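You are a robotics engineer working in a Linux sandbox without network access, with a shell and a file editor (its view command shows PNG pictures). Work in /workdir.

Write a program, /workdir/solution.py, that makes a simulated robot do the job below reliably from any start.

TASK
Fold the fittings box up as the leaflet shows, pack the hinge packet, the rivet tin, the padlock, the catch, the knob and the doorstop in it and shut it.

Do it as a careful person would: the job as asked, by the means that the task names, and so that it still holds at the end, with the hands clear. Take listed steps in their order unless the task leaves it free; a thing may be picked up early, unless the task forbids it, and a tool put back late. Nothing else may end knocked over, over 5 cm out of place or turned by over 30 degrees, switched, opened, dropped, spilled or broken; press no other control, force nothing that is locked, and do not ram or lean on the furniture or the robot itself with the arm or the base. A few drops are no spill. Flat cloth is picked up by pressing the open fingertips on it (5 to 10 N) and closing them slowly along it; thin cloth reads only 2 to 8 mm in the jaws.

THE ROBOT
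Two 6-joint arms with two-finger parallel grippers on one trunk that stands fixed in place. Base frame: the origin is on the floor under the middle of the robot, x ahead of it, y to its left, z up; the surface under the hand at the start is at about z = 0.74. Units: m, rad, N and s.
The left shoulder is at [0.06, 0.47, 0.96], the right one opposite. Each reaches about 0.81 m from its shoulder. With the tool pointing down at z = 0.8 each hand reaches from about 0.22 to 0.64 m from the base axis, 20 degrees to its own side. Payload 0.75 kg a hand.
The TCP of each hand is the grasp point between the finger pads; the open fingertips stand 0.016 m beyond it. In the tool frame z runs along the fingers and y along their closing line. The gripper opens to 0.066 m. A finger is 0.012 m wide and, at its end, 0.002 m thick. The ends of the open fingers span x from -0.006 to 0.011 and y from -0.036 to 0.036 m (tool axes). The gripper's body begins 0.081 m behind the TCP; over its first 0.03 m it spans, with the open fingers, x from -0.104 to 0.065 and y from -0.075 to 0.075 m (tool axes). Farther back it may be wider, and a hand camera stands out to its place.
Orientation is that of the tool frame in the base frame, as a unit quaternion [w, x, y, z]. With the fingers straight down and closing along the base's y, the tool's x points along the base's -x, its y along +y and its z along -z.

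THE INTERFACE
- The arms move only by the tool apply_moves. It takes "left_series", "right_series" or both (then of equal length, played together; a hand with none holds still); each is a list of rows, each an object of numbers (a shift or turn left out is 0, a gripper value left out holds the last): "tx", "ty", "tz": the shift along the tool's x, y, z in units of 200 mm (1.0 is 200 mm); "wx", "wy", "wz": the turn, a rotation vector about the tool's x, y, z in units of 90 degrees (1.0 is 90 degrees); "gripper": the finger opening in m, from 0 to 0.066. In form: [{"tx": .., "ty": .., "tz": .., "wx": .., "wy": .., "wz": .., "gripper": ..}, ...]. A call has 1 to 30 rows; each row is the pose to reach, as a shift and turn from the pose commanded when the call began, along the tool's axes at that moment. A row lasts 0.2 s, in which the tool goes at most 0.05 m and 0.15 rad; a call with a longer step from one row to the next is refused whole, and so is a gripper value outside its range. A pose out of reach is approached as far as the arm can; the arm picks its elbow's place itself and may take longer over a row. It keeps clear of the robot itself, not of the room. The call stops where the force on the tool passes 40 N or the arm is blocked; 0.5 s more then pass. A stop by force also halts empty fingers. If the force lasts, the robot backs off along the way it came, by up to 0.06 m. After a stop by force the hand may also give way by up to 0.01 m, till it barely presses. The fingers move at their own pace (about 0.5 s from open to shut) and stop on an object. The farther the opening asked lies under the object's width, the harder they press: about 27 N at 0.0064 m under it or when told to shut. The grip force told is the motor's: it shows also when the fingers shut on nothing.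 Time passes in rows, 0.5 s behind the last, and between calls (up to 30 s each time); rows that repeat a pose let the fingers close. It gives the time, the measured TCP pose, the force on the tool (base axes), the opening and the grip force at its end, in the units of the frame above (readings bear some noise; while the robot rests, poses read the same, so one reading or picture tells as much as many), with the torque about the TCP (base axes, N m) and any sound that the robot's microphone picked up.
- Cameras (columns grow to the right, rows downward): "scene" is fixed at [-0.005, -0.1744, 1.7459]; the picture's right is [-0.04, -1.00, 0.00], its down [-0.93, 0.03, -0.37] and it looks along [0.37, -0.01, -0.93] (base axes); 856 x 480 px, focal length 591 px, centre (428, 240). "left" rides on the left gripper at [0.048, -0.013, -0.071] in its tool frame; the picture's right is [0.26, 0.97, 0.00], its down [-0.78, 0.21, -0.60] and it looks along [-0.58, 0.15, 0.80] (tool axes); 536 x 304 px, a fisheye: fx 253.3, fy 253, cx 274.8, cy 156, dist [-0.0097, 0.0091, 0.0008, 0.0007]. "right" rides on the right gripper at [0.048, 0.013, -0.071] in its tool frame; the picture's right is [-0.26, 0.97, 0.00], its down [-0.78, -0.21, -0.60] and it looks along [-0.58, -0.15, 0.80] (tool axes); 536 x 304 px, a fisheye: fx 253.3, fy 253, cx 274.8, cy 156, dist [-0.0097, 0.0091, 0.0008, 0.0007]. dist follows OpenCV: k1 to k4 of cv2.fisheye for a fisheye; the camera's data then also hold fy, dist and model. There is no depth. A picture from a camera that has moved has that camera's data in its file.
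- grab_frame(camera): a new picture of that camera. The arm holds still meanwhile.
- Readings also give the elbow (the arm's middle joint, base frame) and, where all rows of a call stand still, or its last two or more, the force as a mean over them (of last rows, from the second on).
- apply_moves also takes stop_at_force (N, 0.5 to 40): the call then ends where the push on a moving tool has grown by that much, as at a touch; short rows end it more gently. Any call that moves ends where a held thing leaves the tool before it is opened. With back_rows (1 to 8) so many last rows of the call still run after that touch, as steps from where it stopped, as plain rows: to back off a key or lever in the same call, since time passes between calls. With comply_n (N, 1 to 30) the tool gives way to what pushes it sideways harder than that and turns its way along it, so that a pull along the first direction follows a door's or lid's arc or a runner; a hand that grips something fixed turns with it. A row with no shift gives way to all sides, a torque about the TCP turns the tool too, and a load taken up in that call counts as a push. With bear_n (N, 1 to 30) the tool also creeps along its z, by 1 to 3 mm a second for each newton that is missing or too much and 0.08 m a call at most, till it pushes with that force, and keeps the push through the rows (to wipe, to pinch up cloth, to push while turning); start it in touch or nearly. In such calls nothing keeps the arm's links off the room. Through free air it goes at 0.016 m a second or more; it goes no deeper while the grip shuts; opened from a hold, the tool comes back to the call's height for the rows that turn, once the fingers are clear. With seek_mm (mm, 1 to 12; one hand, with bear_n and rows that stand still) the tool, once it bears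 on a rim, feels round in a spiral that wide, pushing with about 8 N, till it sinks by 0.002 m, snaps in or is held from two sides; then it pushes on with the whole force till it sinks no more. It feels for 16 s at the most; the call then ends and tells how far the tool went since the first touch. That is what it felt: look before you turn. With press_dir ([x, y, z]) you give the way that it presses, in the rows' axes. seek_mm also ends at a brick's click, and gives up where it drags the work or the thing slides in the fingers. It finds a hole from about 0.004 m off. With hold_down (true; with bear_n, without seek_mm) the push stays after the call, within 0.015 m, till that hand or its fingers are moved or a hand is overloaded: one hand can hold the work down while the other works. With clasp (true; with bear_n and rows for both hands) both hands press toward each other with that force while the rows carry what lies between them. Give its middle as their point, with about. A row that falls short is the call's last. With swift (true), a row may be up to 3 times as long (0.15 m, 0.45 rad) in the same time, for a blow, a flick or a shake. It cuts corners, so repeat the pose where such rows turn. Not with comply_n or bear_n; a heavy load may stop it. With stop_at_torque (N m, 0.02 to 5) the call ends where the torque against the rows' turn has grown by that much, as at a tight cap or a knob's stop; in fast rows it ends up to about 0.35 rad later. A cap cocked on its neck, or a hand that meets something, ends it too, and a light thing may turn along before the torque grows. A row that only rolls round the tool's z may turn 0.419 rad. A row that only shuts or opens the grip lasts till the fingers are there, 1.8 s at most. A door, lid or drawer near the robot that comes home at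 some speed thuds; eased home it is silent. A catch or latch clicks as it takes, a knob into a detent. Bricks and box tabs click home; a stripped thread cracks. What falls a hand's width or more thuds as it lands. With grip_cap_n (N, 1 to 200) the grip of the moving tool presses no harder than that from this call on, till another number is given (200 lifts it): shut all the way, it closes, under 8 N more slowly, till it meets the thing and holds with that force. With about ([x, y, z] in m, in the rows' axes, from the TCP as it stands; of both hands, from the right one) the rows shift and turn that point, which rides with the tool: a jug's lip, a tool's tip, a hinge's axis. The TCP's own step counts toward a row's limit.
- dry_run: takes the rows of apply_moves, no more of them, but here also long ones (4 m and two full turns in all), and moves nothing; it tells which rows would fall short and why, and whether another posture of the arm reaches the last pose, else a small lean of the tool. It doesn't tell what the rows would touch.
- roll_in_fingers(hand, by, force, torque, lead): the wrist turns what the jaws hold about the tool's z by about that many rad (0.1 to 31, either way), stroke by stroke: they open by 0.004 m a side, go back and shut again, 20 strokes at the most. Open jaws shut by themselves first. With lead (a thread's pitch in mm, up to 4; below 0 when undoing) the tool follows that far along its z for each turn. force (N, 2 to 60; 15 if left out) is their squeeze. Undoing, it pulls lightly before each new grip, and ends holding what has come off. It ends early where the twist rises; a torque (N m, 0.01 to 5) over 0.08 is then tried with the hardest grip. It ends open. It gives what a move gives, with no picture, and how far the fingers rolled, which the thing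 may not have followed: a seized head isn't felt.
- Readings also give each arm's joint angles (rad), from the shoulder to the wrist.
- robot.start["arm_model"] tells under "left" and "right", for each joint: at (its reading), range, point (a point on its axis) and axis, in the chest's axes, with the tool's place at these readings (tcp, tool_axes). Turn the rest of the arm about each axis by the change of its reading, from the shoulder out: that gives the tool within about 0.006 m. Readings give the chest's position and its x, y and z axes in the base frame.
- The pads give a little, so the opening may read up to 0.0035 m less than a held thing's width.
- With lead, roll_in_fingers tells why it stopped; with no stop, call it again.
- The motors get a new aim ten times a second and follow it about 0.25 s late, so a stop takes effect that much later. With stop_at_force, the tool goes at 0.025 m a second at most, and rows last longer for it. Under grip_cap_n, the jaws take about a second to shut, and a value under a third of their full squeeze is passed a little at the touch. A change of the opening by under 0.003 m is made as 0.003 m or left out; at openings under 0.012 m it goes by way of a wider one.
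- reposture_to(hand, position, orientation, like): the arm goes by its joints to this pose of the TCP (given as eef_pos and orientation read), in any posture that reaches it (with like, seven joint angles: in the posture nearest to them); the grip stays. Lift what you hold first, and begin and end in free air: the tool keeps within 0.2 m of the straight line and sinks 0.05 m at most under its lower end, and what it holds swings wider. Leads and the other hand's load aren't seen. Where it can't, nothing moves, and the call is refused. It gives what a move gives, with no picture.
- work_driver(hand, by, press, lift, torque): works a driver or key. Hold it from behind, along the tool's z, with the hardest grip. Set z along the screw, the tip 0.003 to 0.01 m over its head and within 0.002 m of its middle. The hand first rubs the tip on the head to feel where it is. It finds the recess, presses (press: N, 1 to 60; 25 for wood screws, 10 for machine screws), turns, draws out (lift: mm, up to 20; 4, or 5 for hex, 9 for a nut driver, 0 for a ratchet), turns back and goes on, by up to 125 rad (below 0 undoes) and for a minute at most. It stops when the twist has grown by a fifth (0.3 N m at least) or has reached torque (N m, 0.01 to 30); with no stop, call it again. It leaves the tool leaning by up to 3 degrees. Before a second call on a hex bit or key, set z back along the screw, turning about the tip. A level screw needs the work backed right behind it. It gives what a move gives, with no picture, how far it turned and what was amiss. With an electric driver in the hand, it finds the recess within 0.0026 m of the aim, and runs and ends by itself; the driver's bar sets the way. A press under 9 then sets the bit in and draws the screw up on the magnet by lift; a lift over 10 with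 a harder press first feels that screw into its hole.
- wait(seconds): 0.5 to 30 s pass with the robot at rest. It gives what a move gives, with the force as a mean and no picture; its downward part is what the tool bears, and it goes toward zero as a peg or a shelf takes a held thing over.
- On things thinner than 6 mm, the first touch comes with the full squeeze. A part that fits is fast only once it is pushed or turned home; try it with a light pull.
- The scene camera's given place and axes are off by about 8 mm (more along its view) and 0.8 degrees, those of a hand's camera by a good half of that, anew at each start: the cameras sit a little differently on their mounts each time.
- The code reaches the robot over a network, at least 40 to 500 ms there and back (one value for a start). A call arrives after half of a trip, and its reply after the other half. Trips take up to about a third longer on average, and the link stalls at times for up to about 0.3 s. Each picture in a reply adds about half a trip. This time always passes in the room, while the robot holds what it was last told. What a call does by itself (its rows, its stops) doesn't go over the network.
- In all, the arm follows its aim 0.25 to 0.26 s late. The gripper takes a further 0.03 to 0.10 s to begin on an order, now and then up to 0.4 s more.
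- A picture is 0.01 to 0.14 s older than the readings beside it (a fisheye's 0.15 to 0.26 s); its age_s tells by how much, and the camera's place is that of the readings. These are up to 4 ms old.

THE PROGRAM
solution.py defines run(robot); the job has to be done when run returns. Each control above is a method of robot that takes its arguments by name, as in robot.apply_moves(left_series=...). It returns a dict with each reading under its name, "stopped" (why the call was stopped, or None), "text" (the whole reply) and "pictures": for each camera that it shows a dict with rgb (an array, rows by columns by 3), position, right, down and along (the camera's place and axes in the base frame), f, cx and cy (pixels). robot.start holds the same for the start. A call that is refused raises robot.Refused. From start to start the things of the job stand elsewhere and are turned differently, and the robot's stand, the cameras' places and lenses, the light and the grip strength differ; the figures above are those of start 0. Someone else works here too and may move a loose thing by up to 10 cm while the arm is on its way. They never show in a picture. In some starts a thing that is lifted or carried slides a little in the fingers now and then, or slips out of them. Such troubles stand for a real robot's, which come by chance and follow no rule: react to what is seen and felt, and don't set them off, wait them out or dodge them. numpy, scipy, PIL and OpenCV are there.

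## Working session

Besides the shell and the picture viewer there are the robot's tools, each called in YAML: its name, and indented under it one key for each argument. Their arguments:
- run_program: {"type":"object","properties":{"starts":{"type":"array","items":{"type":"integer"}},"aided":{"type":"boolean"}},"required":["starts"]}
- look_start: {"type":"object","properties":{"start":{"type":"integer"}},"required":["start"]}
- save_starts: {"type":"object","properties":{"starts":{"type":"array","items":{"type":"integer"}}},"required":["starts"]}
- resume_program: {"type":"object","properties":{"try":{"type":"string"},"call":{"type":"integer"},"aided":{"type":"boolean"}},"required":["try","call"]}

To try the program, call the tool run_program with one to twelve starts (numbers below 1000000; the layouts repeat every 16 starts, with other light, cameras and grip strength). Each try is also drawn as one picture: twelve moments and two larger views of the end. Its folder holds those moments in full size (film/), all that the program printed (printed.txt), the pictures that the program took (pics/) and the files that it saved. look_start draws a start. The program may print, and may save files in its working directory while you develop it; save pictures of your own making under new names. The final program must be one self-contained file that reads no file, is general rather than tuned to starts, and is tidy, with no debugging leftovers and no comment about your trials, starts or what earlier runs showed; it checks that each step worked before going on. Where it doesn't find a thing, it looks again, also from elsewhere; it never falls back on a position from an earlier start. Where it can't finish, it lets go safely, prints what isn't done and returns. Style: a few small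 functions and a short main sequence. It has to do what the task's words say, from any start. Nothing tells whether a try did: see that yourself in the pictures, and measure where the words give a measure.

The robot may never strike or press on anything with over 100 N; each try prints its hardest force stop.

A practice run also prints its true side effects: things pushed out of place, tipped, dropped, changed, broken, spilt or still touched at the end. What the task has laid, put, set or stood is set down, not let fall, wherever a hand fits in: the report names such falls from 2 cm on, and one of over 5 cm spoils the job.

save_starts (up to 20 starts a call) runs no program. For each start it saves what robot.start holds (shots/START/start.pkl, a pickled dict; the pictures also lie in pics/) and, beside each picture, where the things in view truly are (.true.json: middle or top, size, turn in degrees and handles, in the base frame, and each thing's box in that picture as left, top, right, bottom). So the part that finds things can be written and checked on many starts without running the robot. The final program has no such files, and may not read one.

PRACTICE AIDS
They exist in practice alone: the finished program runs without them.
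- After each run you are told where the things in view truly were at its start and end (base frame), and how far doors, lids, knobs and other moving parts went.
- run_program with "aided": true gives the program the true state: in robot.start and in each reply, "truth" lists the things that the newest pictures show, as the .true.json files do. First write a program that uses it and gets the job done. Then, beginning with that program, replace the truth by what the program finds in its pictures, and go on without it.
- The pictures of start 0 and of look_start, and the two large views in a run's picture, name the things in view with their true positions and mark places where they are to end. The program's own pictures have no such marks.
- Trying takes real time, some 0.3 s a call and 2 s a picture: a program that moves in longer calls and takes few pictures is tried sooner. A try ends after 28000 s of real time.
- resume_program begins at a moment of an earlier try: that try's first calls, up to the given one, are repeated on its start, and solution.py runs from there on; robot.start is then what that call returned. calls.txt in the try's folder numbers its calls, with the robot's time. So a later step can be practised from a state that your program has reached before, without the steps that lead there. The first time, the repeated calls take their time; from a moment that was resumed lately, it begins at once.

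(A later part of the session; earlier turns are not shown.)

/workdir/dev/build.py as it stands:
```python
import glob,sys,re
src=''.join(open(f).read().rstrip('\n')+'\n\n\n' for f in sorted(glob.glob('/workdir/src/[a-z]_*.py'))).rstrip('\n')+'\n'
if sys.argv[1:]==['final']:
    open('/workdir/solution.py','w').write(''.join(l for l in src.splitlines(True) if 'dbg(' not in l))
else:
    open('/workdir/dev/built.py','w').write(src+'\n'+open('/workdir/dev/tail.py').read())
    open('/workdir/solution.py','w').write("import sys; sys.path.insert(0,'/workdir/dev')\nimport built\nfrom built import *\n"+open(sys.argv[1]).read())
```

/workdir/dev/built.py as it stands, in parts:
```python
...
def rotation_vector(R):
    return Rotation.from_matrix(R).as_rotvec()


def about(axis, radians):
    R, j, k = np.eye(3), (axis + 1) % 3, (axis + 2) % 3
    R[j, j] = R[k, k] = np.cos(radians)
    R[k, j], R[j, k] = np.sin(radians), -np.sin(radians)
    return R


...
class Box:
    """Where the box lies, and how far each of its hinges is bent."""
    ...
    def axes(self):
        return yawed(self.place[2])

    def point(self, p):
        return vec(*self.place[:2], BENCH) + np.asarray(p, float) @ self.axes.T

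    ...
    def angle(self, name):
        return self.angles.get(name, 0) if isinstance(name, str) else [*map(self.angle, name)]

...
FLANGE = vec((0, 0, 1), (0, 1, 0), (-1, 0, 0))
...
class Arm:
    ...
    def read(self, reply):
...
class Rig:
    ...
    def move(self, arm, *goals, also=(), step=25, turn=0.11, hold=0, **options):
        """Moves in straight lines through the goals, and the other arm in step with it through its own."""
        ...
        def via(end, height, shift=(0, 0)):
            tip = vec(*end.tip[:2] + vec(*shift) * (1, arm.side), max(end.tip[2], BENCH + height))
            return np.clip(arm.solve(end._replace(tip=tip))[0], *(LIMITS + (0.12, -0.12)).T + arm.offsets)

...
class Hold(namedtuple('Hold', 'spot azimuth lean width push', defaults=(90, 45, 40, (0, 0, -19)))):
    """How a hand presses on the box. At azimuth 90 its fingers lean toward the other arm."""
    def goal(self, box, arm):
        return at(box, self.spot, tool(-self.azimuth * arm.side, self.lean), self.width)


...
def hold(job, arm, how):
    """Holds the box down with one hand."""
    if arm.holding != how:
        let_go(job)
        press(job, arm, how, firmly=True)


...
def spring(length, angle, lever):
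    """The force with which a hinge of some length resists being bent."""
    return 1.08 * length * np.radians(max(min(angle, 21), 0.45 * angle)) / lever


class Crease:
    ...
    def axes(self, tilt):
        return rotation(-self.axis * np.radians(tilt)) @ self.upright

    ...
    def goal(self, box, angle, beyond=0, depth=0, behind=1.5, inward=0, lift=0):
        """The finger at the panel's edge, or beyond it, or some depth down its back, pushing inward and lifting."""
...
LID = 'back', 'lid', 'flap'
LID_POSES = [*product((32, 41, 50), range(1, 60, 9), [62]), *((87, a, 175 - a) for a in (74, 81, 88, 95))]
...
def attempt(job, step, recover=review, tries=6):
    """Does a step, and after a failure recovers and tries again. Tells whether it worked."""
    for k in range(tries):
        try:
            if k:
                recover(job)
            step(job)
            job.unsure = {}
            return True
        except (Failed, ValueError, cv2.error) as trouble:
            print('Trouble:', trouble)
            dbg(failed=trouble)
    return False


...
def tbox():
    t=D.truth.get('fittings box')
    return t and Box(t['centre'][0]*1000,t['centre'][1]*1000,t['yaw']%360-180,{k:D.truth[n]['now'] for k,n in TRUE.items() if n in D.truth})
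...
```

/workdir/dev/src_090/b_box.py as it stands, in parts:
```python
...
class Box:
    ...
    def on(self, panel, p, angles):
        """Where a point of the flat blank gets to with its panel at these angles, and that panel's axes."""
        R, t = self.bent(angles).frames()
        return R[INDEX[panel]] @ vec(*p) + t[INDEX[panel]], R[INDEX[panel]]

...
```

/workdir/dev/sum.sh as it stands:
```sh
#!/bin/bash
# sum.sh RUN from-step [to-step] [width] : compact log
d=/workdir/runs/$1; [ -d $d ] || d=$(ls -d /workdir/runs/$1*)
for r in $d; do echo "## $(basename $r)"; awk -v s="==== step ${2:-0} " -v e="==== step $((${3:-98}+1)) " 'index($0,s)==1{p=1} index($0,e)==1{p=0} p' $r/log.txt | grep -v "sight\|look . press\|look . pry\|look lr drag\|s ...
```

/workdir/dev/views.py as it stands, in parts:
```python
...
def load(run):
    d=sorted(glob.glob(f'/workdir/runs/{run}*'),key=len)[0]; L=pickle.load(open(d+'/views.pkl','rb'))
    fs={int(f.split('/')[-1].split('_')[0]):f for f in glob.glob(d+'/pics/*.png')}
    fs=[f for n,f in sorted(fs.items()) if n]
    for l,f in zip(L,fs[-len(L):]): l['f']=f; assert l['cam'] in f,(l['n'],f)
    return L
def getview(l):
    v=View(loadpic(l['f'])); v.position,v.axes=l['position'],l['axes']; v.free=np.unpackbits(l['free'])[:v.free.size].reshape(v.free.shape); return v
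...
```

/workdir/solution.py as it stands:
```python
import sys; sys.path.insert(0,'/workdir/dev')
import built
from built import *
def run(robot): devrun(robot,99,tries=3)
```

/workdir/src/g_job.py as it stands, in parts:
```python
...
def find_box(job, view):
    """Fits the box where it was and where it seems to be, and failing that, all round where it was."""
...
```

```bash
cd /workdir; grep -B22 -A14 "FAILED the catch" runs/090_start88/log.txt | cut -c1-170; grep -B6 -A6 "FAILED a pose" runs/090_start63/log.txt | cut -c1-260; dev/sum.sh 090_start85 8 8 240; for r in runs/090_*; do grep -H "FAILED stopped" -B3 $r/log.txt | sed -E 's/.*start([0-9]+).log.txt/\1/; s/the force on the tool passed its limit at/FORCE/; s/ \(the readings are from after the stop\)//; s/; the commanded pose is now the measured one//' | grep -v '!!' | cut -c1-240; done
```

```text
581 t1068 held ('rivet tin', 37.5)
588 t1082 plan padlock 24.0 ('right', [0.0, 0.0, -1.0], [400, -330, 740, 0])
588 t1082 plan padlock 20.3 ('right', [0.0, 0.0, -1.0], [382, -20, 743, 88])
588 t1082 plan padlock 20.3 ('right', [0.0, 0.0, -1.0], [382, -20, 743, 88])
593 t1091 item padlock [ 487 -440  740   -2] 0.82 [-6.  -4.5  0.  -2. ]
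598 t1098 held ('padlock', 33.2)
608 t1116 plan catch 18.4 ('left', [-0.64, -0.01, -0.77], [420, 268, 740, 0])
608 t1116 plan catch -9.6 ('left', [-0.53, -0.01, -0.85], [437, 26, 743, 88])
608 t1116 plan catch 18.4 ('left', [-0.64, -0.01, -0.77], [420, 268, 740, 0])
613 t1132 item catch [241 270 740 174] 0.56 [ 0.  -3.5  0.  -5. ]
613 t1132 plan catch 18.3 ('left', [-0.64, 0.07, -0.77], [420, 268, 740, 180])
616 t1135 item catch [236 271 740 181] 0.56 [-5.5 -2.   0.   2. ]
616 t1135 plan catch 18.4 ('left', [-0.64, -0.01, -0.77], [420, 268, 740, 180])
619 t1138 item catch [225 272 740 346] 0.39 [-16.   -0.5   0.  -13. ]
623 t1146 look S <lambda> 0.50 [387   5  -2] [ 0.2 -3.  -0.8] P=69/63
623 t1146 plan catch 18.4 ('left', [-0.64, 0.0, -0.77], [420, 268, 740, 0])
626 t1155 item catch [242 270 740  -8] 0.57 [ 0.5 -3.5  0.  -7. ]
626 t1155 plan catch 16.3 ('left', [-0.64, 0.09, -0.77], [445, 305, 740, 315])
631 t1160 item catch [238 271 740  -1] 0.61 [-3.5 -2.   0.   0. ]
631 t1160 plan catch 18.4 ('left', [-0.64, 0.01, -0.77], [420, 268, 740, 0])
635 t1164 item catch [225 273 740 165] 0.42 [-16.   0.   0. -14.]
637 t1170 item catch [573 328 740 180] 0.76 [332.   55.5   0.    1. ]
637 t1170 FAILED the catch was not found ['pack_all:1892', 'pack:1272', 'carry:1220', 'approach:1193'] l[-58 121 155]e[1 0 0]w66F[ 1 -1 -7]
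641 t1178 look S review 0.50 [388   5  -2] [ 0.8 -2.8 -0.8] P=69/63
644 t1181 look S pack_all 0.50 [388   5  -2] [ 1.1 -2.9 -0.8] P=69/63
644 t1181 plan catch 18.3 ('left', [-0.64, 0.0, -0.77], [420, 265, 740, 0])
644 t1181 plan catch -9.6 ('left', [-0.53, 0.0, -0.85], [441, 25, 743, 88])
644 t1181 plan catch 18.3 ('left', [-0.64, 0.0, -0.77], [420, 265, 740, 0])
649 t1192 item catch [240 269 740   0] 0.51 [-1.5 -4.   0.   1. ]
654 t1199 held ('catch', 18.0)
661 t1210 plan catch 7.9 ('left', [0.0, 0.0, -1.0], [441, 25, 743, 88])
663 t1212 item catch [424 270 740 182] 0.89 [ 1.5 -4.5  0.   1. ]
667 t1218 held ('catch', 18.0)
679 t1236 plan knob -32.8 ('left', [0.41, 0.34, -0.85], [412, 275, 740, 45])
679 t1236 plan knob -63.7 ('left', [0.27, -0.05, -0.96], [337, 48, 743, -92])
679 t1236 plan knob -32.8 ('left', [0.41, 0.34, -0.85], [412, 275, 740, 45])
684 t1247 item knob [636 274 740   0] 0.90 [ 3.5 -7.5  0.   0. ]
317 t609 state 112 [403  31  -2] F=84 T=89 I=25 fs=79 ns=80 ffe=89 nfe=90 fbe=-12 nbe=-5 l[ 6 66 35]e[7 7 3]w48F[-6  8 10] r[ -2 -48   5]e[ 0 -1  0]w66F[ 1  1 24]
319 t611 state 160 [403  31  -2] F=89 T=97 I=62 fs=79 ns=80 ffe=90 nfe=90 fbe=-12 nbe=-5 l[ 3 71 21]e[4 2 3]w25F[-5  4  8] r[ -2 -48   5]e[ 0 -1  0]w66F[ 0  2 23]
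322 t614 state low [403  31  -2] F=89 T=97 I=59 fs=79 ns=80 ffe=90 nfe=90 fbe=-12 nbe=-5 l[ 0 67 10]e[1 1 0]w33F[-6  5  7] r[ -2 -48   5]e[ 0 -1  0]w66F[ 0  1 23]
324 t617 state pinched [402  33  -1] F=90 T=70 I=110 fs=79 ns=80 ffe=90 nfe=90 fbe=-12 nbe=-5 l[-1 73 12]e[-2 -5  1]w8F[  5 -13  -4] r[ -2 -49   5]e[-1  0  0]w66F[ 0  3 23]
327 t623 state dragged [401  34   0] F=90 T=80 I=101 fs=79 ns=80 ffe=90 nfe=90 fbe=-12 nbe=-5 l[-4 73  2]e[-8 -4 -7]w9F[  6 -12  18] r[ -2 -49   5]e[-1  0  0]w66F[ 0  3 22]
   !! 329 left hand out of reach, approached as far as the arm can: row 1 (row 1: the arm can't take that pose from this posture; short by 0.0 m and 0.087 rad)
329 t625 FAILED a pose was out of reach ['lock_front:1850', 'seat_tabs:1580', 'grip:861', 'move:858', 'play:843'] l[-3 73  3]e[0 0 0]w18F[ 0  0 -1] r[ -2 -49   5]e[0 0 0]w66F[ 0  2 24]
339 t650 item doorstop [656 291 740   0] 0.39 [-10.   7.   0.   0.]
339 t650 look S review 0.49 [396  38   0] [-5.2  5.5  0. ] T=70/79 ffe=77/90 nfe=82/90
349 t678 look S inspect 0.47 [395  37   0] [-6.3  4.2  0. ] F=88/90 T=68/79 ffe=83/90 nfe=84/90
349 t678 look S inspect 0.48 [395  37   0] [-6.3  4.2  0. ] T=65/79 I=106/100 ffe=83/90 nfe=84/90
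349 t678 look S inspect 0.48 [395  37   0] [-6.3  4.2  0. ] T=62/79 I=109/100 ffe=83/90 nfe=84/90
349 t678 look S inspect 0.48 [395  37   0] [-6.3  4.2  0. ] F=88/90 T=62/79 I=109/100 ffe=83/90 nfe=84/90
## 090_start85
==== step 8 call 489 t854 cpu66 02:00 the back wall
493 t859 look lr take_flap 0.43 [386 14 2] [-0.4 -7.1 0.6] B=-1/-0 P=28/27
494 t862 state scooped [386 21 1] P=27 l[-4 50 54]e[-3 0 -4]w40F[ 2 -1 13] r[ 4 -293 16]e[-2 0 -2]w40F[-8 -2 6]
497 t866 state pinched [386 21 1] L=12 P=27 l[-3 51 54]e[-2 1 -4]w40F[ 1 0 14] r[ 6 -268 97]e[ 0 -1 1]w2F[ 4 -1 3]
500 t874 state bent [377 140 2] B=20 L=26 P=36 l[ -3 -62 40]e[ -7 7 -18]w40F[2 0 3] r[ 10 -182 214]e[ 1 -3 -1]w2F[-10 -16 -5]
505 t879 look lr swing_flap 0.41 [379 34 1] [ -3. -10. -0.3] B=8/20 L=0/12 P=29/20
505 t879 FAILED the back wall does not stay up ['fold_back:1872'] l[-7 32 41]e[-10 5 -17]w40F[-1 0 3] r[ 9 -292 187]e[0 0 1]w36F[ 0 0 -8]
512 t893 item catch [682 235 740 105] 0.78 [ -4.5 -16. 0. -8. ]
512 t893 look S review 0.56 [376 39 1] [-5.2 -7.8 -1.4] L=2/7
521 t916 look S inspect 0.48 [379 39 1] [-2.3 -7.6 -1.3] B=4/4 L=7/7
521 t916 look S inspect 0.48 [379 39 1] [-2.3 -7.6 -1.3] P=23/24
521 t916 look S inspect 0.48 [379 39 1] [-2.3 -7.6 -1.3] B=4/4 L=7/7
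532 t951 look lr take_flap 0.42 [379 40 1] [-1.7 -6.9 -1.1] B=4/4 P=24/24
533 t953 state scooped [380 47 2] B=4 L=7 P=24 l[-2 59 58]e[-2 -1 0]w40F[ 0 -1 19] r[ -3 -290 52]e[ 1 0 -1]w40F[-7 -3 5]
536 t957 state pinched [381 47 2] B=4 L=20 P=21 l[-3 59 58]e[-2 -1 0]w40F[ 0 0 20] r[ -1 -258 115]e[ 2 -1 3]w2F[6 2 0]
539 t966 state bent [380 47 1] B=4 L=38 l[-4 59 58]e[-2 -1 0]w40F[ 0 2 20] r[ 9 -68 213]e[ 5 -8 -2]w2F[ -5 -12 -2]
544 t970 look lr swing_flap 0.35 [381 42 2] [-0.7 -3.3 -1.1] B=37/4 L=0/21 P=19/7
63-403 t796 look r pry 0.55 [390  10   0] [-5.4  3.2  0.6]
63-405 t798 state lean0.5 [394   8  -1] T=80 I=99 fbe=-12 nbe=-5 l[  -6 -157    5]e[-1  1  0]w39F[-4  4 21] r[   3 -276    5]e[ 1 -5  0]w66F[ -7 -13  22]
63:406 t800 FAILED stopped in row 3 (right hand): FORCE 40 N ['lift_flap:1865', 'fold:1469', 'pry:1424', 'move:858', 'play:843'] l[  -6 -156    6]e[0 0 0]w40F[-9 13  4] r[   4 -274    5]e[0 0 0]w66F[2 1 2]
72-342 t770 state dragged [387  46   2] F=90 T=80 I=100 fs=80 ns=81 ffe=90 nfe=90 fbe=-16 nbe=-12 l[ 3 68  9]e[ -9 -10  -3]w9F[  7 -16  14] r[  3 -57   6]e[-1  1  0]w66F[ 0  5 21]
72:344 t772 FAILED stopped in row 2 (left hand): FORCE 40 N ['lock_front:1850', 'seat_tabs:1591', 'move:858', 'play:843'] l[ 0 76  3]e[0 0 0]w26F[-2  2  1] r[  3 -56   7]e[0 0 0]w66F[1 0 0]
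76-173 t343 look l pry 0.64 [412  65   0] [-2.9 -1.9 -0.4] fs=79/84 ffe=-14/-9
76-175 t346 state lean0.5 [413  65   0] fs=84 ns=4 ffe=-9 fbe=-9 l[-121   16    4]e[-5  4 -1]w66F[-14   8  16] r[-5 -4  5]e[-3 -2  0]w39F[ 3  2 20]
76:176 t348 FAILED stopped in row 4 (right hand): FORCE 40 N ['fold_sides:1832', 'fold:1469', 'pry:1424', 'move:858', 'play:843'] l[-117   19    5]e[0 0 0]w64F[-3  7  0] r[-5 -3  6]e[0 0 0]w40F[-2 -2  3]
85-187 t362 state lean0.5 [408  80   2] fs=86 ffe=-14 fbe=-14 l[-120    8    5]e[-6  1  0]w66F[-14   8  18] r[  1 -11   5]e[-2 -2  0]w39F[ 0 -1 22]
85-188 t363 state lean0.8 [406  78   2] fs=86 ffe=-14 fbe=-14 l[-118    9    6]e[ 0 -1  1]w66F[-11  -1  18] r[  2 -10   5]e[-2 -1  0]w38F[16 15 19]
85:189 t364 FAILED stopped in row 1 (right hand): FORCE 40 N ['fold_sides:1832', 'fold:1469', 'pry:1424', 'move:858', 'play:843'] l[-117   10    6]e[0 0 0]w64F[-2  3  2] r[  1 -11   6]e[0 0 0]w40F[-7 -8  3]
90-315 t668 state 160 [394  38   0] F=89 T=88 I=75 fs=79 ns=79 ffe=90 nfe=90 fbe=-15 nbe=-9 l[13 70 26]e[ 8 -2  8]w25F[-2  2  5] r[  1 -50   6]e[ 0 -1  1]w66F[ 2  3 18]
90-318 t671 state low [394  38   0] F=89 T=91 I=69 fs=79 ns=79 ffe=90 nfe=90 fbe=-15 nbe=-9 l[10 67 14]e[ 6 -2  4]w33F[-3  1  6] r[  1 -50   6]e[ 0 -1  1]w66F[ 1  2 18]
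90:320 t673 FAILED stopped in row 2 (right hand): FORCE 40 N ['lock_front:1850', 'seat_tabs:1584', 'move:858', 'play:843'] l[ 9 65 16]e[0 0 0]w18F[-9 11  4] r[  2 -52   6]e[0 0 0]w66F[ 0 -1  0]
92-570 t986 item padlock [ 571 -276  740   15] 0.85 [-2.3 -4.8  0.   2. ]
92-573 t991 held ('padlock', 33.300000000000004)
92:574 t993 FAILED stopped in row 3 (right hand): the held thing left the tool ['pack_all:1892', 'pack:1273', 'carry:1229', 'set_down:1204', 'move:858', 'play:843'] r[ 193 -282   44]e[0 0 0]w0F[11  4  1]
```

```bash
cd /workdir; dev/sum.sh 090_start85 7 7 240;  sed -n '/==== step 7 /,/==== step 8 /p' runs/090_start85/log.txt | grep "press"; for r in runs/089_* runs/090_*; do echo -n "$(basename $r): "; sed -n '/==== step 7 /,/==== step 9 /p;/==== step 10 /,/==== step 11 /p' $r/log.txt | grep "state bent\|state scooped" | sed -E 's/.*state ([a-z])[a-z]* .* l\[([^]]*)\].*/\1[\2]/' | tr '\n' ' ' | sed -E 's/ +/ /g'; echo; done; cd dev; python3 views.py 090_start88 613,616,619,637 2
```

```text
## 090_start85
==== step 7 call 441 t767 cpu61 01:58 the back ears
471 t812 look r fold_ear 0.42 [383 12 0] [-2.7 -8.2 -1. ] nbe=-9/-8
474 t825 state bent [386 20 1] P=28 fbe=-14 nbe=146 l[-3 51 54]e[-2 0 -4]w40F[ 0 1 15] r[-75 -33 26]e[2 0 2]w12F[-1 -8 3]
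478 t829 look lr fold_ear 0.41 [384 12 0] [-2.1 -7.6 -1.2] nbe=85/86
482 t836 look r fold_ear 0.49 [387 13 0] [ 1.1 -7.3 -1.1] fbe=-14/-14
485 t850 state bent [386 21 1] P=28 fbe=153 l[-3 50 54]e[-2 0 -4]w40F[ 3 -2 13] r[ 78 -34 30]e[3 2 6]w12F[-13 -13 4]
489 t854 look lr fold_ear 0.39 [385 12 0] [-0.9 -9. -0.6] fbe=90/90
445 t776 look l press 0.43 [381  21   2] [-2.1 -7.9 -1.4]
451 t784 look r press 0.51 [381  23   2] [-2.  -6.  -1.4]
463 t800 look l press 0.43 [385   4   1] [-1.9 -8.9 -1.1]
089_start63: b[-3 70 57] b[-4 69 57] s[-4 69 57] b[-4 71 57] s[-8 70 57] b[-7 70 57] 
089_start72: b[ 0 60 58] b[ 1 60 57] s[ 1 60 57] b[-9 33 40] s[ 0 64 57] b[ 0 64 57] s[ 0 63 57] b[-1 65 57] 
089_start75: b[ 2 60 59] b[ 3 60 59] s[ 3 60 59] b[ 2 60 59] s[ 0 62 59] b[ 0 62 59] 
089_start76: b[-7 73 49] b[-8 74 49] s[-8 74 49] b[-8 77 48] s[-8 73 50] b[-9 80 42] 
089_start77: b[-6 71 58] b[-6 71 58] s[-6 71 58] b[-7 72 58] s[-7 70 58] b[-6 70 58] s[-5 69 58] b[-6 69 58] 
089_start78: b[ 1 71 58] b[ 0 71 58] s[-1 71 58] b[ 0 71 58] s[ 0 70 58] b[ 0 69 58] s[-1 68 59] b[-2 69 59] 
089_start79: b[-4 66 58] b[-5 66 58] s[-5 66 58] b[-4 67 57] s[-3 69 57] b[-3 69 57] 
089_start80: b[ 2 63 58] b[ 1 63 58] s[ 1 63 58] b[ 1 63 58] s[ 2 63 58] b[ 3 65 58] 
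089_start81: 
089_start82: b[ 0 64 58] b[ 0 63 58] s[-1 63 58] b[ 0 64 58] s[ 3 63 58] b[ 3 63 58] 
089_start83: b[-3 66 58] b[-3 66 58] s[-3 66 58] b[-2 67 58] s[-5 66 58] b[-4 66 58] 
089_start84: b[ 2 71 58] b[ 1 71 58] s[ 1 71 58] b[ 2 72 58] s[ 2 71 57] b[ 2 73 57] 
090_start63: b[-7 69 57] b[-7 69 57] s[-7 69 57] b[-8 70 57] s[-7 70 57] b[-7 72 57] 
090_start72: b[ 2 64 57] b[ 1 64 57] s[ 1 64 57] b[ 2 63 57] s[ 1 64 58] b[ 1 66 57] 
090_start76: b[-2 68 56] b[-2 68 56] s[-2 68 55] b[-2 70 55] s[-5 68 56] b[-4 70 56] 
090_start81: b[ 2 59 58] b[ 1 59 58] s[ 1 59 58] b[ 2 60 58] s[ 5 62 57] b[ 5 63 57] 
090_start85: b[-3 51 54] b[-3 50 54] s[-4 50 54] b[ -3 -62 40] s[-2 59 58] b[-4 59 58] s[-3 61 58] b[-3 63 58] 
090_start86: b[-8 67 58] b[-8 67 58] s[-8 67 58] b[-8 67 58] s[-7 67 58] b[-7 68 58] 
090_start87: b[ 5 61 60] b[ 5 62 60] s[ 5 62 60] b[ 5 61 60] s[ 6 62 60] b[ 5 64 60] 
090_start88: b[ 1 64 58] b[ 1 64 58] s[ 1 64 58] b[ 2 64 58] s[-1 64 58] b[-1 64 58] 
090_start89: b[ 4 69 58] b[ 4 69 58] s[ 4 69 58] b[ 3 70 58] s[ 2 67 59] b[ 3 68 59] 
090_start90: b[ 1 66 58] b[ 1 66 58] s[ 1 66 58] b[ 1 66 58] s[ 0 65 58] b[ 0 66 58] 
090_start91: b[ 0 63 59] b[ 0 64 58] s[ 0 64 58] b[-1 64 58] s[ 1 64 59] b[ 2 65 59] 
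090_start92: b[-3 63 58] b[-4 63 58] s[-4 63 58] b[-4 66 58] s[-4 64 57] b[-4 67 57] 
```

View /workdir/tmp/a.png

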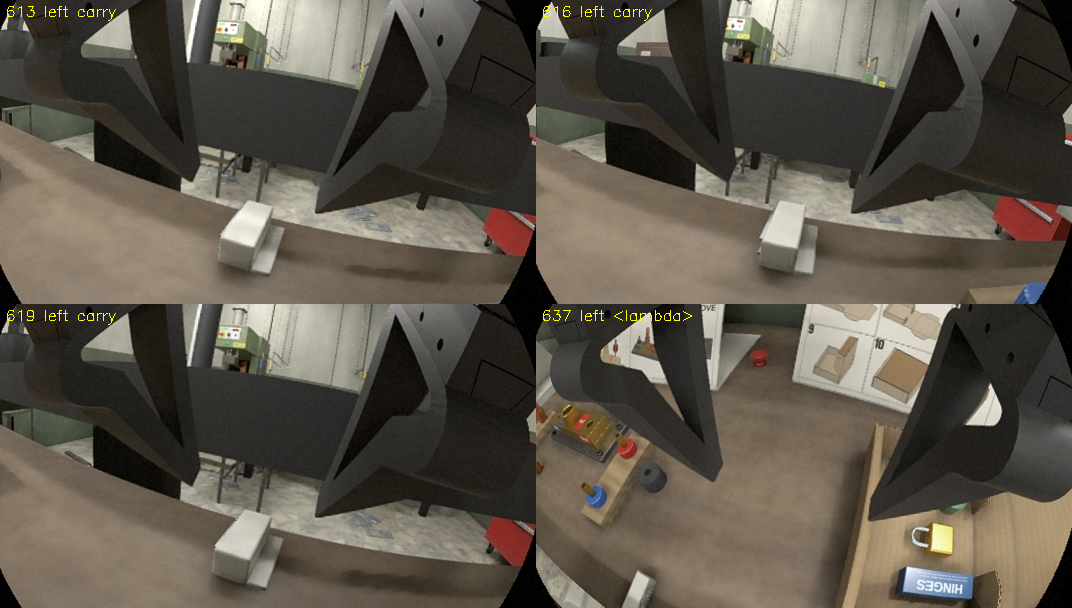

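```bash
cd /workdir/dev; cat > t25.py <<'E'
from views import *
class A: side=1
for d in sorted(glob.glob('../runs/089_*')+glob.glob('../runs/090_*')):
    run=d.split('/')[-1]; L=pickle.load(open(d+'/views.pkl','rb')); out=[]; last=None
    for l in L:
        if 'fit' in l and l['caller'] in ('fold_ear','take_flap','swing_flap','<genexpr>','look') and l['fit'][1].get('front')==90 and l.get('group')!=last:
            last=l.get('group'); b=Box(*l['fit'][0]); e=(l['arms']['left']['tip']-ON_FRONT_WALL.goal(b,A).tip)@b.axes
            if norm(e)<45: out.append(f'{e[1]:.0f}/{e[2]:.0f}')
    print(run,*out)
E
python3 t25.py
```

```text
089_start63 -2/-1 -1/-1 -3/-1 -1/-1 -2/-1 -1/-1 -1/-1 2/-1
089_start72 -4/-1 -4/-1 -5/-1 -4/-1 -5/-1 -31/-19 -1/-1 -0/-1 -1/-1 2/-1
089_start75 -4/1 -3/1 -4/1 -3/1 -3/1 -3/0 -1/0 2/0
089_start76 6/-9 5/-9 6/-9 7/-9 6/-9 11/-13 6/-8 14/-17
089_start77 -1/-0 -0/-0 -2/-0 -1/-0 -2/-0 -1/-0 -2/-0 -3/0 -5/-0 -5/-0
089_start78 0/-0 0/-0 -1/-0 1/-0 -0/-0 2/-1 -3/0 1/0 -4/1 1/0
089_start79 -4/-1 -4/-1 -5/-1 -3/-1 -4/-1 -4/-1 -2/-1 0/-1
089_start80 -1/-0 -1/-0 -2/-0 -1/-0 -1/-0 1/-0 1/-0 1/-1
089_start81
089_start82 -1/-0 -1/-0 -2/-0 -1/-0 -2/-0 0/-0 -2/0 0/-0
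089_start83 -3/-0 -2/-0 -3/-0 -1/-0 -2/-0 -1/-0 -1/-0 0/0
089_start84 0/0 -1/-0 -1/-0 -1/-0 -1/-0 1/-1 2/-1 3/-2
090_start63 -2/-1 -1/-1 -2/-1 -1/-1 -2/-1 -1/-1 1/-1 3/-1
090_start72 -0/-1 0/-1 -1/-1 0/-1 -0/-1 1/-1 1/-1 3/-1
090_start76 1/-3 1/-3 1/-3 3/-3 2/-3 4/-3 4/-2 8/-4
090_start81 -2/-0 -2/-0 -2/-1 -1/-1 -2/-1 -1/-1 2/-1 6/-4
090_start85 -8/-4 -9/-4 -9/-4 -8/-4 -10/-4 -25/-17 -1/0 -4/0 0/-0 7/-0
090_start86 -1/-0 -2/-0 -1/-0 -0/-0 -0/-0 2/-0 -0/-0 -1/-0
090_start87 -2/2 -2/2 -1/2 -2/2 -2/2 -1/1 1/1 2/2
090_start88 -1/-0 -1/-0 -2/-0 -0/-0 -0/0 0/-0 -0/-0 1/0
090_start89 -1/0 -1/0 1/0 2/0 1/0 3/-0 -1/1 -1/1
090_start90 -2/-1 -2/-1 -3/-1 -1/-1 -2/-1 -0/-1 -2/-0 1/-0
090_start91 -3/0 -1/0 -2/0 -0/0 -1/0 1/0 0/1 3/1
090_start92 -1/-0 -2/-0 -2/-0 -0/-0 -1/-0 0/-0 2/-1 6/-2
```

```bash
cd /workdir; python3 - <<'E'
def sub(f,a,b):
    s=open(f).read(); assert s.count(a)==1,(f,a,s.count(a)); open(f,'w').write(s.replace(a,b))
sub('src/f_rig.py','''    """Holds the box down with one hand."""
    if arm.holding != how:
''','''    """Holds the box down with one hand, anew if the fingertips have slid toward an edge of the wall they are on."""
    miss = (arm.tip - how.goal(job.box, arm).tip) @ job.box.axes
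    if arm.holding != how or how.spot[2] > 10 and norm(miss[1:]) > 4.5:
''')
E
grep ON_FRONT_WALL\ = dev/src_089/f_rig.py; cat src/a_geom.py; sed -n 1,60p src/b_box.py; python3 dev/build.py final; awk 'length>120{print FILENAME": "FNR": "$0}' src/*.py; python3 -m pyflakes solution.py 2>&1 | head; python3 - <<'E'
import ast,re,collections
s=open('/workdir/solution.py').read(); t=ast.parse(s)
words=collections.Counter(re.findall(r'[A-Za-z_]\w*',s))
for n in ast.walk(t):
    if isinstance(n,(ast.FunctionDef,ast.ClassDef)) and words[n.name]<2: print('unused',n.name)
    if isinstance(n,ast.Name) and isinstance(n.ctx,ast.Store) and words[n.id]<2: print('unused name',n.id)
    if isinstance(n,ast.FunctionDef):
        used={m.id for m in ast.walk(n) if isinstance(m,ast.Name) and isinstance(m.ctx,ast.Load)}
        for a in n.args.args:
            if a.arg not in used and a.arg!='self': print('unused arg',n.name,a.arg)
        for m in ast.walk(n):
            if isinstance(m,ast.Name) and isinstance(m.ctx,ast.Store) and m.id not in used and m.id!='_': print('unused local',n.name,m.id)
E
```

```text
"""Folds the fittings box, packs the six fittings in it and shuts it.

Lengths are in mm, forces in N and angles in degrees (joint angles in rad). The box's own frame has its origin on
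the bench under the middle of its base, u toward the far side wall and v toward the front wall.
"""
import re
from collections import namedtuple
from itertools import cycle, product

import cv2
import numpy as np
from numpy.linalg import norm
from scipy.optimize import least_squares
from scipy.spatial import cKDTree
from scipy.spatial.transform import Rotation

BENCH = 740.0


class Failed(Exception):
    """A step could not be done."""


# ---------------------------------------------------------------- geometry

def vec(*values):
    return np.array(values, float)


UP = vec(0, 0, 1)


def unit(v):
    return v / (norm(v, axis=-1, keepdims=True) + 1e-12)


def ramp(x, start, end):
    return np.clip((x - start) / (end - start), 0, 1)


def rotation(vector):
    return cv2.Rodrigues(np.asarray(vector, float))[0]


def rotation_vector(R):
    return Rotation.from_matrix(R).as_rotvec()


def about(axis, radians):
    R, j, k = np.eye(3), (axis + 1) % 3, (axis + 2) % 3
    R[j, j] = R[k, k] = np.cos(radians)
    R[k, j], R[j, k] = np.sin(radians), -np.sin(radians)
    return R


def yawed(degrees):
    return about(2, np.radians(degrees))


def tool(azimuth, lean):
    """Tool axes with the fingers leaning from straight down toward the azimuth and closing across it."""
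    return yawed(azimuth) @ about(1, -np.radians(lean)) @ np.diag([-1., 1, -1])


def inside(polygon, points):
    x, y, a, b = points[:, :1], points[:, 1:2], polygon, np.roll(polygon, -1, 0)
    slope = (b[:, 0] - a[:, 0]) / (b[:, 1] - a[:, 1] + 1e-9)
    return (((a[:, 1] > y) != (b[:, 1] > y)) & (x < a[:, 0] + (y - a[:, 1]) * slope)).sum(1) % 2 == 1


# ---------------------------------------------------------------- the box

Panel = namedtuple('Panel', 'parent hinge axis outline')
SKIN = 1.5  # half the card's thickness; the hinges lie half way through it


def mirrored(points, su=1, sv=1):
    return np.array(points, float)[::su * sv] * (su, sv)


def symmetric(*half):
    return np.vstack([half, mirrored(half, -1)])


def make_panels():
    """The blank's panels, each after its parent, with counter-clockwise outlines."""
    panels = {
        'base': Panel(None, (0, 0), (1, 0), symmetric((96.4, -74.1), (96.4, 74.1))),
        'front': Panel('base', (0, 74.1), (1, 0), symmetric((97.7, 74.1), (97.7, 125.2))),
        'top': Panel('front', (0, 125.2), (1, 0), symmetric((93.7, 125.2), (93.7, 131.9))),
        'inner': Panel('top', (0, 131.9), (1, 0),
                       symmetric((93.7, 131.9), (90.8, 180), (71, 180), (69, 183), (38, 183), (36, 180))),
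        'back': Panel('base', (0, -74.1), (-1, 0), symmetric((96.3, -125), (96.3, -74.1))),
        'lid': Panel('back', (0, -125), (-1, 0), symmetric((92.3, -263.3), (92.3, -125))),
        'flap': Panel('lid', (0, -263.3), (-1, 0), symmetric((75.7, -306.1), (87.7, -263.3)))}
    side = [(96.4, -70.7), (147.8, -70.7), (147.8, 70.7), (96.4, 70.7)]
    ear = [(99.4, 70.7), (145.9, 70.7), (145.9, 110), (136, 129.7), (99.4, 129.7)]
    wing = [(92.3, -131), (92.3, -257), (135.5, -241), (135.5, -178), (121, -152.5), (112, -142.5), (101, -134)]
    for s, name in ((1, 'far'), (-1, 'near')):
        panels[name + ' side'] = Panel('base', (96.4 * s, 0), (0, -s), mirrored(side, s))
        panels[name + ' front ear'] = Panel(name + ' side', (0, 70.7), (1, 0), mirrored(ear, s))
        panels[name + ' back ear'] = Panel(name + ' side', (0, -70.7), (-1, 0), mirrored(ear, s, -1))
        panels[name + ' wing'] = Panel('lid', (92.3 * s, 0), (0, -s), mirrored(wing, s))
    return panels


PANELS = make_panels()
INDEX = {name: i for i, name in enumerate(PANELS)}
SLOTS = [mirrored([(35, 65.2), (35, 69.7), (71, 69.7), (71, 65.2)], s) for s in (1, -1)]


def sample_borders(step=4):
    """Points on the panels' borders: place, direction, panel, and the hinge there (0 at a cut edge)."""
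    rows = []
    for i, outline in [*enumerate(p.outline for p in PANELS.values()), *((0, slot) for slot in SLOTS)]:
        for a, b in zip(outline, np.roll(outline, -1, 0)):
            n, t = int(norm(b - a) / step), unit(b - a)
            points = a + np.outer((np.arange(n) + 0.5) / max(n, 1), b - a)
            hinge = np.zeros(n)
            for k, other in enumerate(PANELS.values()):
                hinge[inside(other.outline, points + 0.3 * vec(t[1], -t[0])) & (k != i)] = max(i, k)
            rows += [(*p, 0, *t, 0, i, h) for p, h in zip(points, hinge) if n > 1]
    rows = np.array(rows)
    return rows[:, :3], rows[:, 3:6], rows[:, 6].astype(int), rows[:, 7].astype(int)


BORDER, BORDER_DIR, BORDER_PANEL, BORDER_HINGE = sample_borders()
RIM, OUTLINE, FLUTES = range(3)  # edges in a picture: a face ends, the card ends, or its cut edge is in view
GRID = vec(*product(range(-145, 150, 10), range(-303, 190, 10), [0]))
FACE_PANEL, FACE = zip(*((i, point) for i, p in enumerate(PANELS.values()) for point in GRID[inside(p.outline, GRID)]))
src/d_arm.py: 116:         L = (about(2, heading) @ about(1, pitch + bend - np.pi / 2)).T @ self.mirror @ goal.axes @ self.mirror @ FLANGE.T
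src/e_find.py: 41:     return np.vstack([shape * t + corner * (1 - t) for corner in shape[::1 + len(shape) // 9] for t in (0.15, 0.3, 0.5, 1)])
src/f_rig.py: 129:             [first, via(arm.goal, height), via(arm.goal, height, shift), via(goal, height, shift), via(goal, height), last]
src/g_job.py: 65:                 miss = s.weight @ np.r_[position - box.point(s.seen[0]), rotation_vector(s.seen[1].T @ box.axes.T @ axes)]
src/i_fold.py: 55:     holds = [Hold((*spot, 3), azimuth, lean, 50, (0, 0, -8)) for spot in spots for azimuth in (90, 60, 120) for lean in (15, 30, 45)]
src/i_fold.py: 229:         job.move(arm, *(goal(a, force=spring(60, a, 48)) for a in np.linspace(start, end, int((end - start) / 7.5) + 1)),
python3.13: No module named pyflakes
unused runTraceback (most recent call last):
  File "<stdin>", line 3, in <module>
  File "<stdin>", line 2, in sub
AssertionError: ('src/f_rig.py', '    """Holds the box down with one hand."""\n    if arm.holding != how:\n', 0)
```

```bash
cd /workdir; python3 - <<'E'
def sub(f,a,b):
    s=open(f).read(); assert s.count(a)==1,(f,a,s.count(a)); open(f,'w').write(s.replace(a,b))
sub('src/i_fold.py','''    """Holds the box down with one hand."""
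    if arm.holding != how:
''','''    """Holds the box down with one hand, anew if the fingertips have slid toward an edge of the wall they are on."""
    miss = (arm.tip - how.goal(job.box, arm).tip) @ job.box.axes
    if arm.holding != how or how.spot[2] > 10 and norm(miss[1:]) > 4.5:
''')
sub('src/d_arm.py','''        L = (about(2, heading) @ about(1, pitch + bend - np.pi / 2)).T @ self.mirror @ goal.axes @ self.mirror @ FLANGE.T
''','''        forearm = about(2, heading) @ about(1, pitch + bend - np.pi / 2)
        L = forearm.T @ self.mirror @ goal.axes @ self.mirror @ FLANGE.T
''')
sub('src/e_find.py','''    return np.vstack([shape * t + corner * (1 - t) for corner in shape[::1 + len(shape) // 9] for t in (0.15, 0.3, 0.5, 1)])
''','''    corners = shape[::1 + len(shape) // 9]
    return np.vstack([shape * t + corner * (1 - t) for corner in corners for t in (0.15, 0.3, 0.5, 1)])
''')
sub('src/f_rig.py','''            [first, via(arm.goal, height), via(arm.goal, height, shift), via(goal, height, shift), via(goal, height), last]
            for height in (70, 110, 160, 220, 290) for shift in ((0, 0), (-50, 0), (0, 90), (-50, 180))]
''','''            [first, via(arm.goal, z), via(arm.goal, z, shift), via(goal, z, shift), via(goal, z), last]
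            for z in (70, 110, 160, 220, 290) for shift in ((0, 0), (-50, 0), (0, 90), (-50, 180))]
''')
sub('src/g_job.py','''                miss = s.weight @ np.r_[position - box.point(s.seen[0]), rotation_vector(s.seen[1].T @ box.axes.T @ axes)]
''','''                turn = rotation_vector(s.seen[1].T @ box.axes.T @ axes)
                miss = s.weight @ np.r_[position - box.point(s.seen[0]), turn]
''')
sub('src/i_fold.py','''    holds = [Hold((*spot, 3), azimuth, lean, 50, (0, 0, -8)) for spot in spots for azimuth in (90, 60, 120) for lean in (15, 30, 45)]
''','''    holds = [Hold((*spot, 3), azimuth, lean, 50, (0, 0, -8))
             for spot, azimuth, lean in product(spots, (90, 60, 120), (15, 30, 45))]
''')
sub('src/i_fold.py','''        job.move(arm, *(goal(a, force=spring(60, a, 48)) for a in np.linspace(start, end, int((end - start) / 7.5) + 1)),
                 step=15, turn=0.14)
''','''        angles = np.linspace(start, end, int((end - start) / 7.5) + 1)
        job.move(arm, *(goal(a, force=spring(60, a, 48)) for a in angles), step=15, turn=0.14)
''')
sub('src/k_main.py','except (Failed, ValueError, cv2.error) as trouble','except (Failed, ValueError, IndexError, cv2.error) as trouble')
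E
grep "ON_FRONT_WALL =" dev/src_089/i_fold.py; awk 'length>120{print FILENAME": "FNR": "$0}' src/*.py; python3 dev/build.py dev/m1.py; cd dev; cat > t26.py <<'E'
from views import *
import built
job,n,truth=pickle.load(open('../runs/090_start76/ck12.pkl','rb'))
L=load('090_start76'); l=L[-2]; v=getview(l); job.box=Box(*l['box'][0],l['box'][1]); job.unsure={LID:LID_POSES}
t0=time.time(); f=find_box(job,v); print(f.box.place,f.box.angle(LID),f.score,f.share,time.time()-t0)
job.box.place+=(60,-70,0)
t0=time.time(); f=find_box(job,v); print(f.box.place,f.box.angle(LID),f.score,f.share,time.time()-t0)
job,n,truth=pickle.load(open('../runs/090_start76/ck0.pkl','rb')); v=getview(L[0])
t0=time.time(); f=find_box(job,v); print(f.box.place,tbox(L[0]).place,f.score,f.share,time.time()-t0)
E
python3 t26.py
```

```text
ON_FRONT_WALL = Hold((0, 69, 55), push=(0, -3, -15))
[395.8  19.4   0.7] [np.float64(49.522910038679264), np.float64(42.76891461408153), np.float64(75.36897839563055)] 142.63532423239587 0.5449741390740853 5.875755786895752
[395.6  19.5   0.7] [np.float64(49.58078635983698), np.float64(42.7185140279833), np.float64(75.34812835980087)] 142.4515390062384 0.544847377841853 62.21701502799988
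[391.3   5.5 -11.1] [399.   6. -11.] 202.13843448112647 0.6072355883873809 1.52742338180542
```

```bash
cd /workdir; rm -rf dev/src_091; cp -r src dev/src_091; python3 dev/build.py final; python3 -c "import ast;ast.parse(open('solution.py').read())"; grep -n "dbg\|open(\|truth" solution.py; cp solution.py dev/final_091.py; wc -l solution.py
```

```text
1928 solution.py
```

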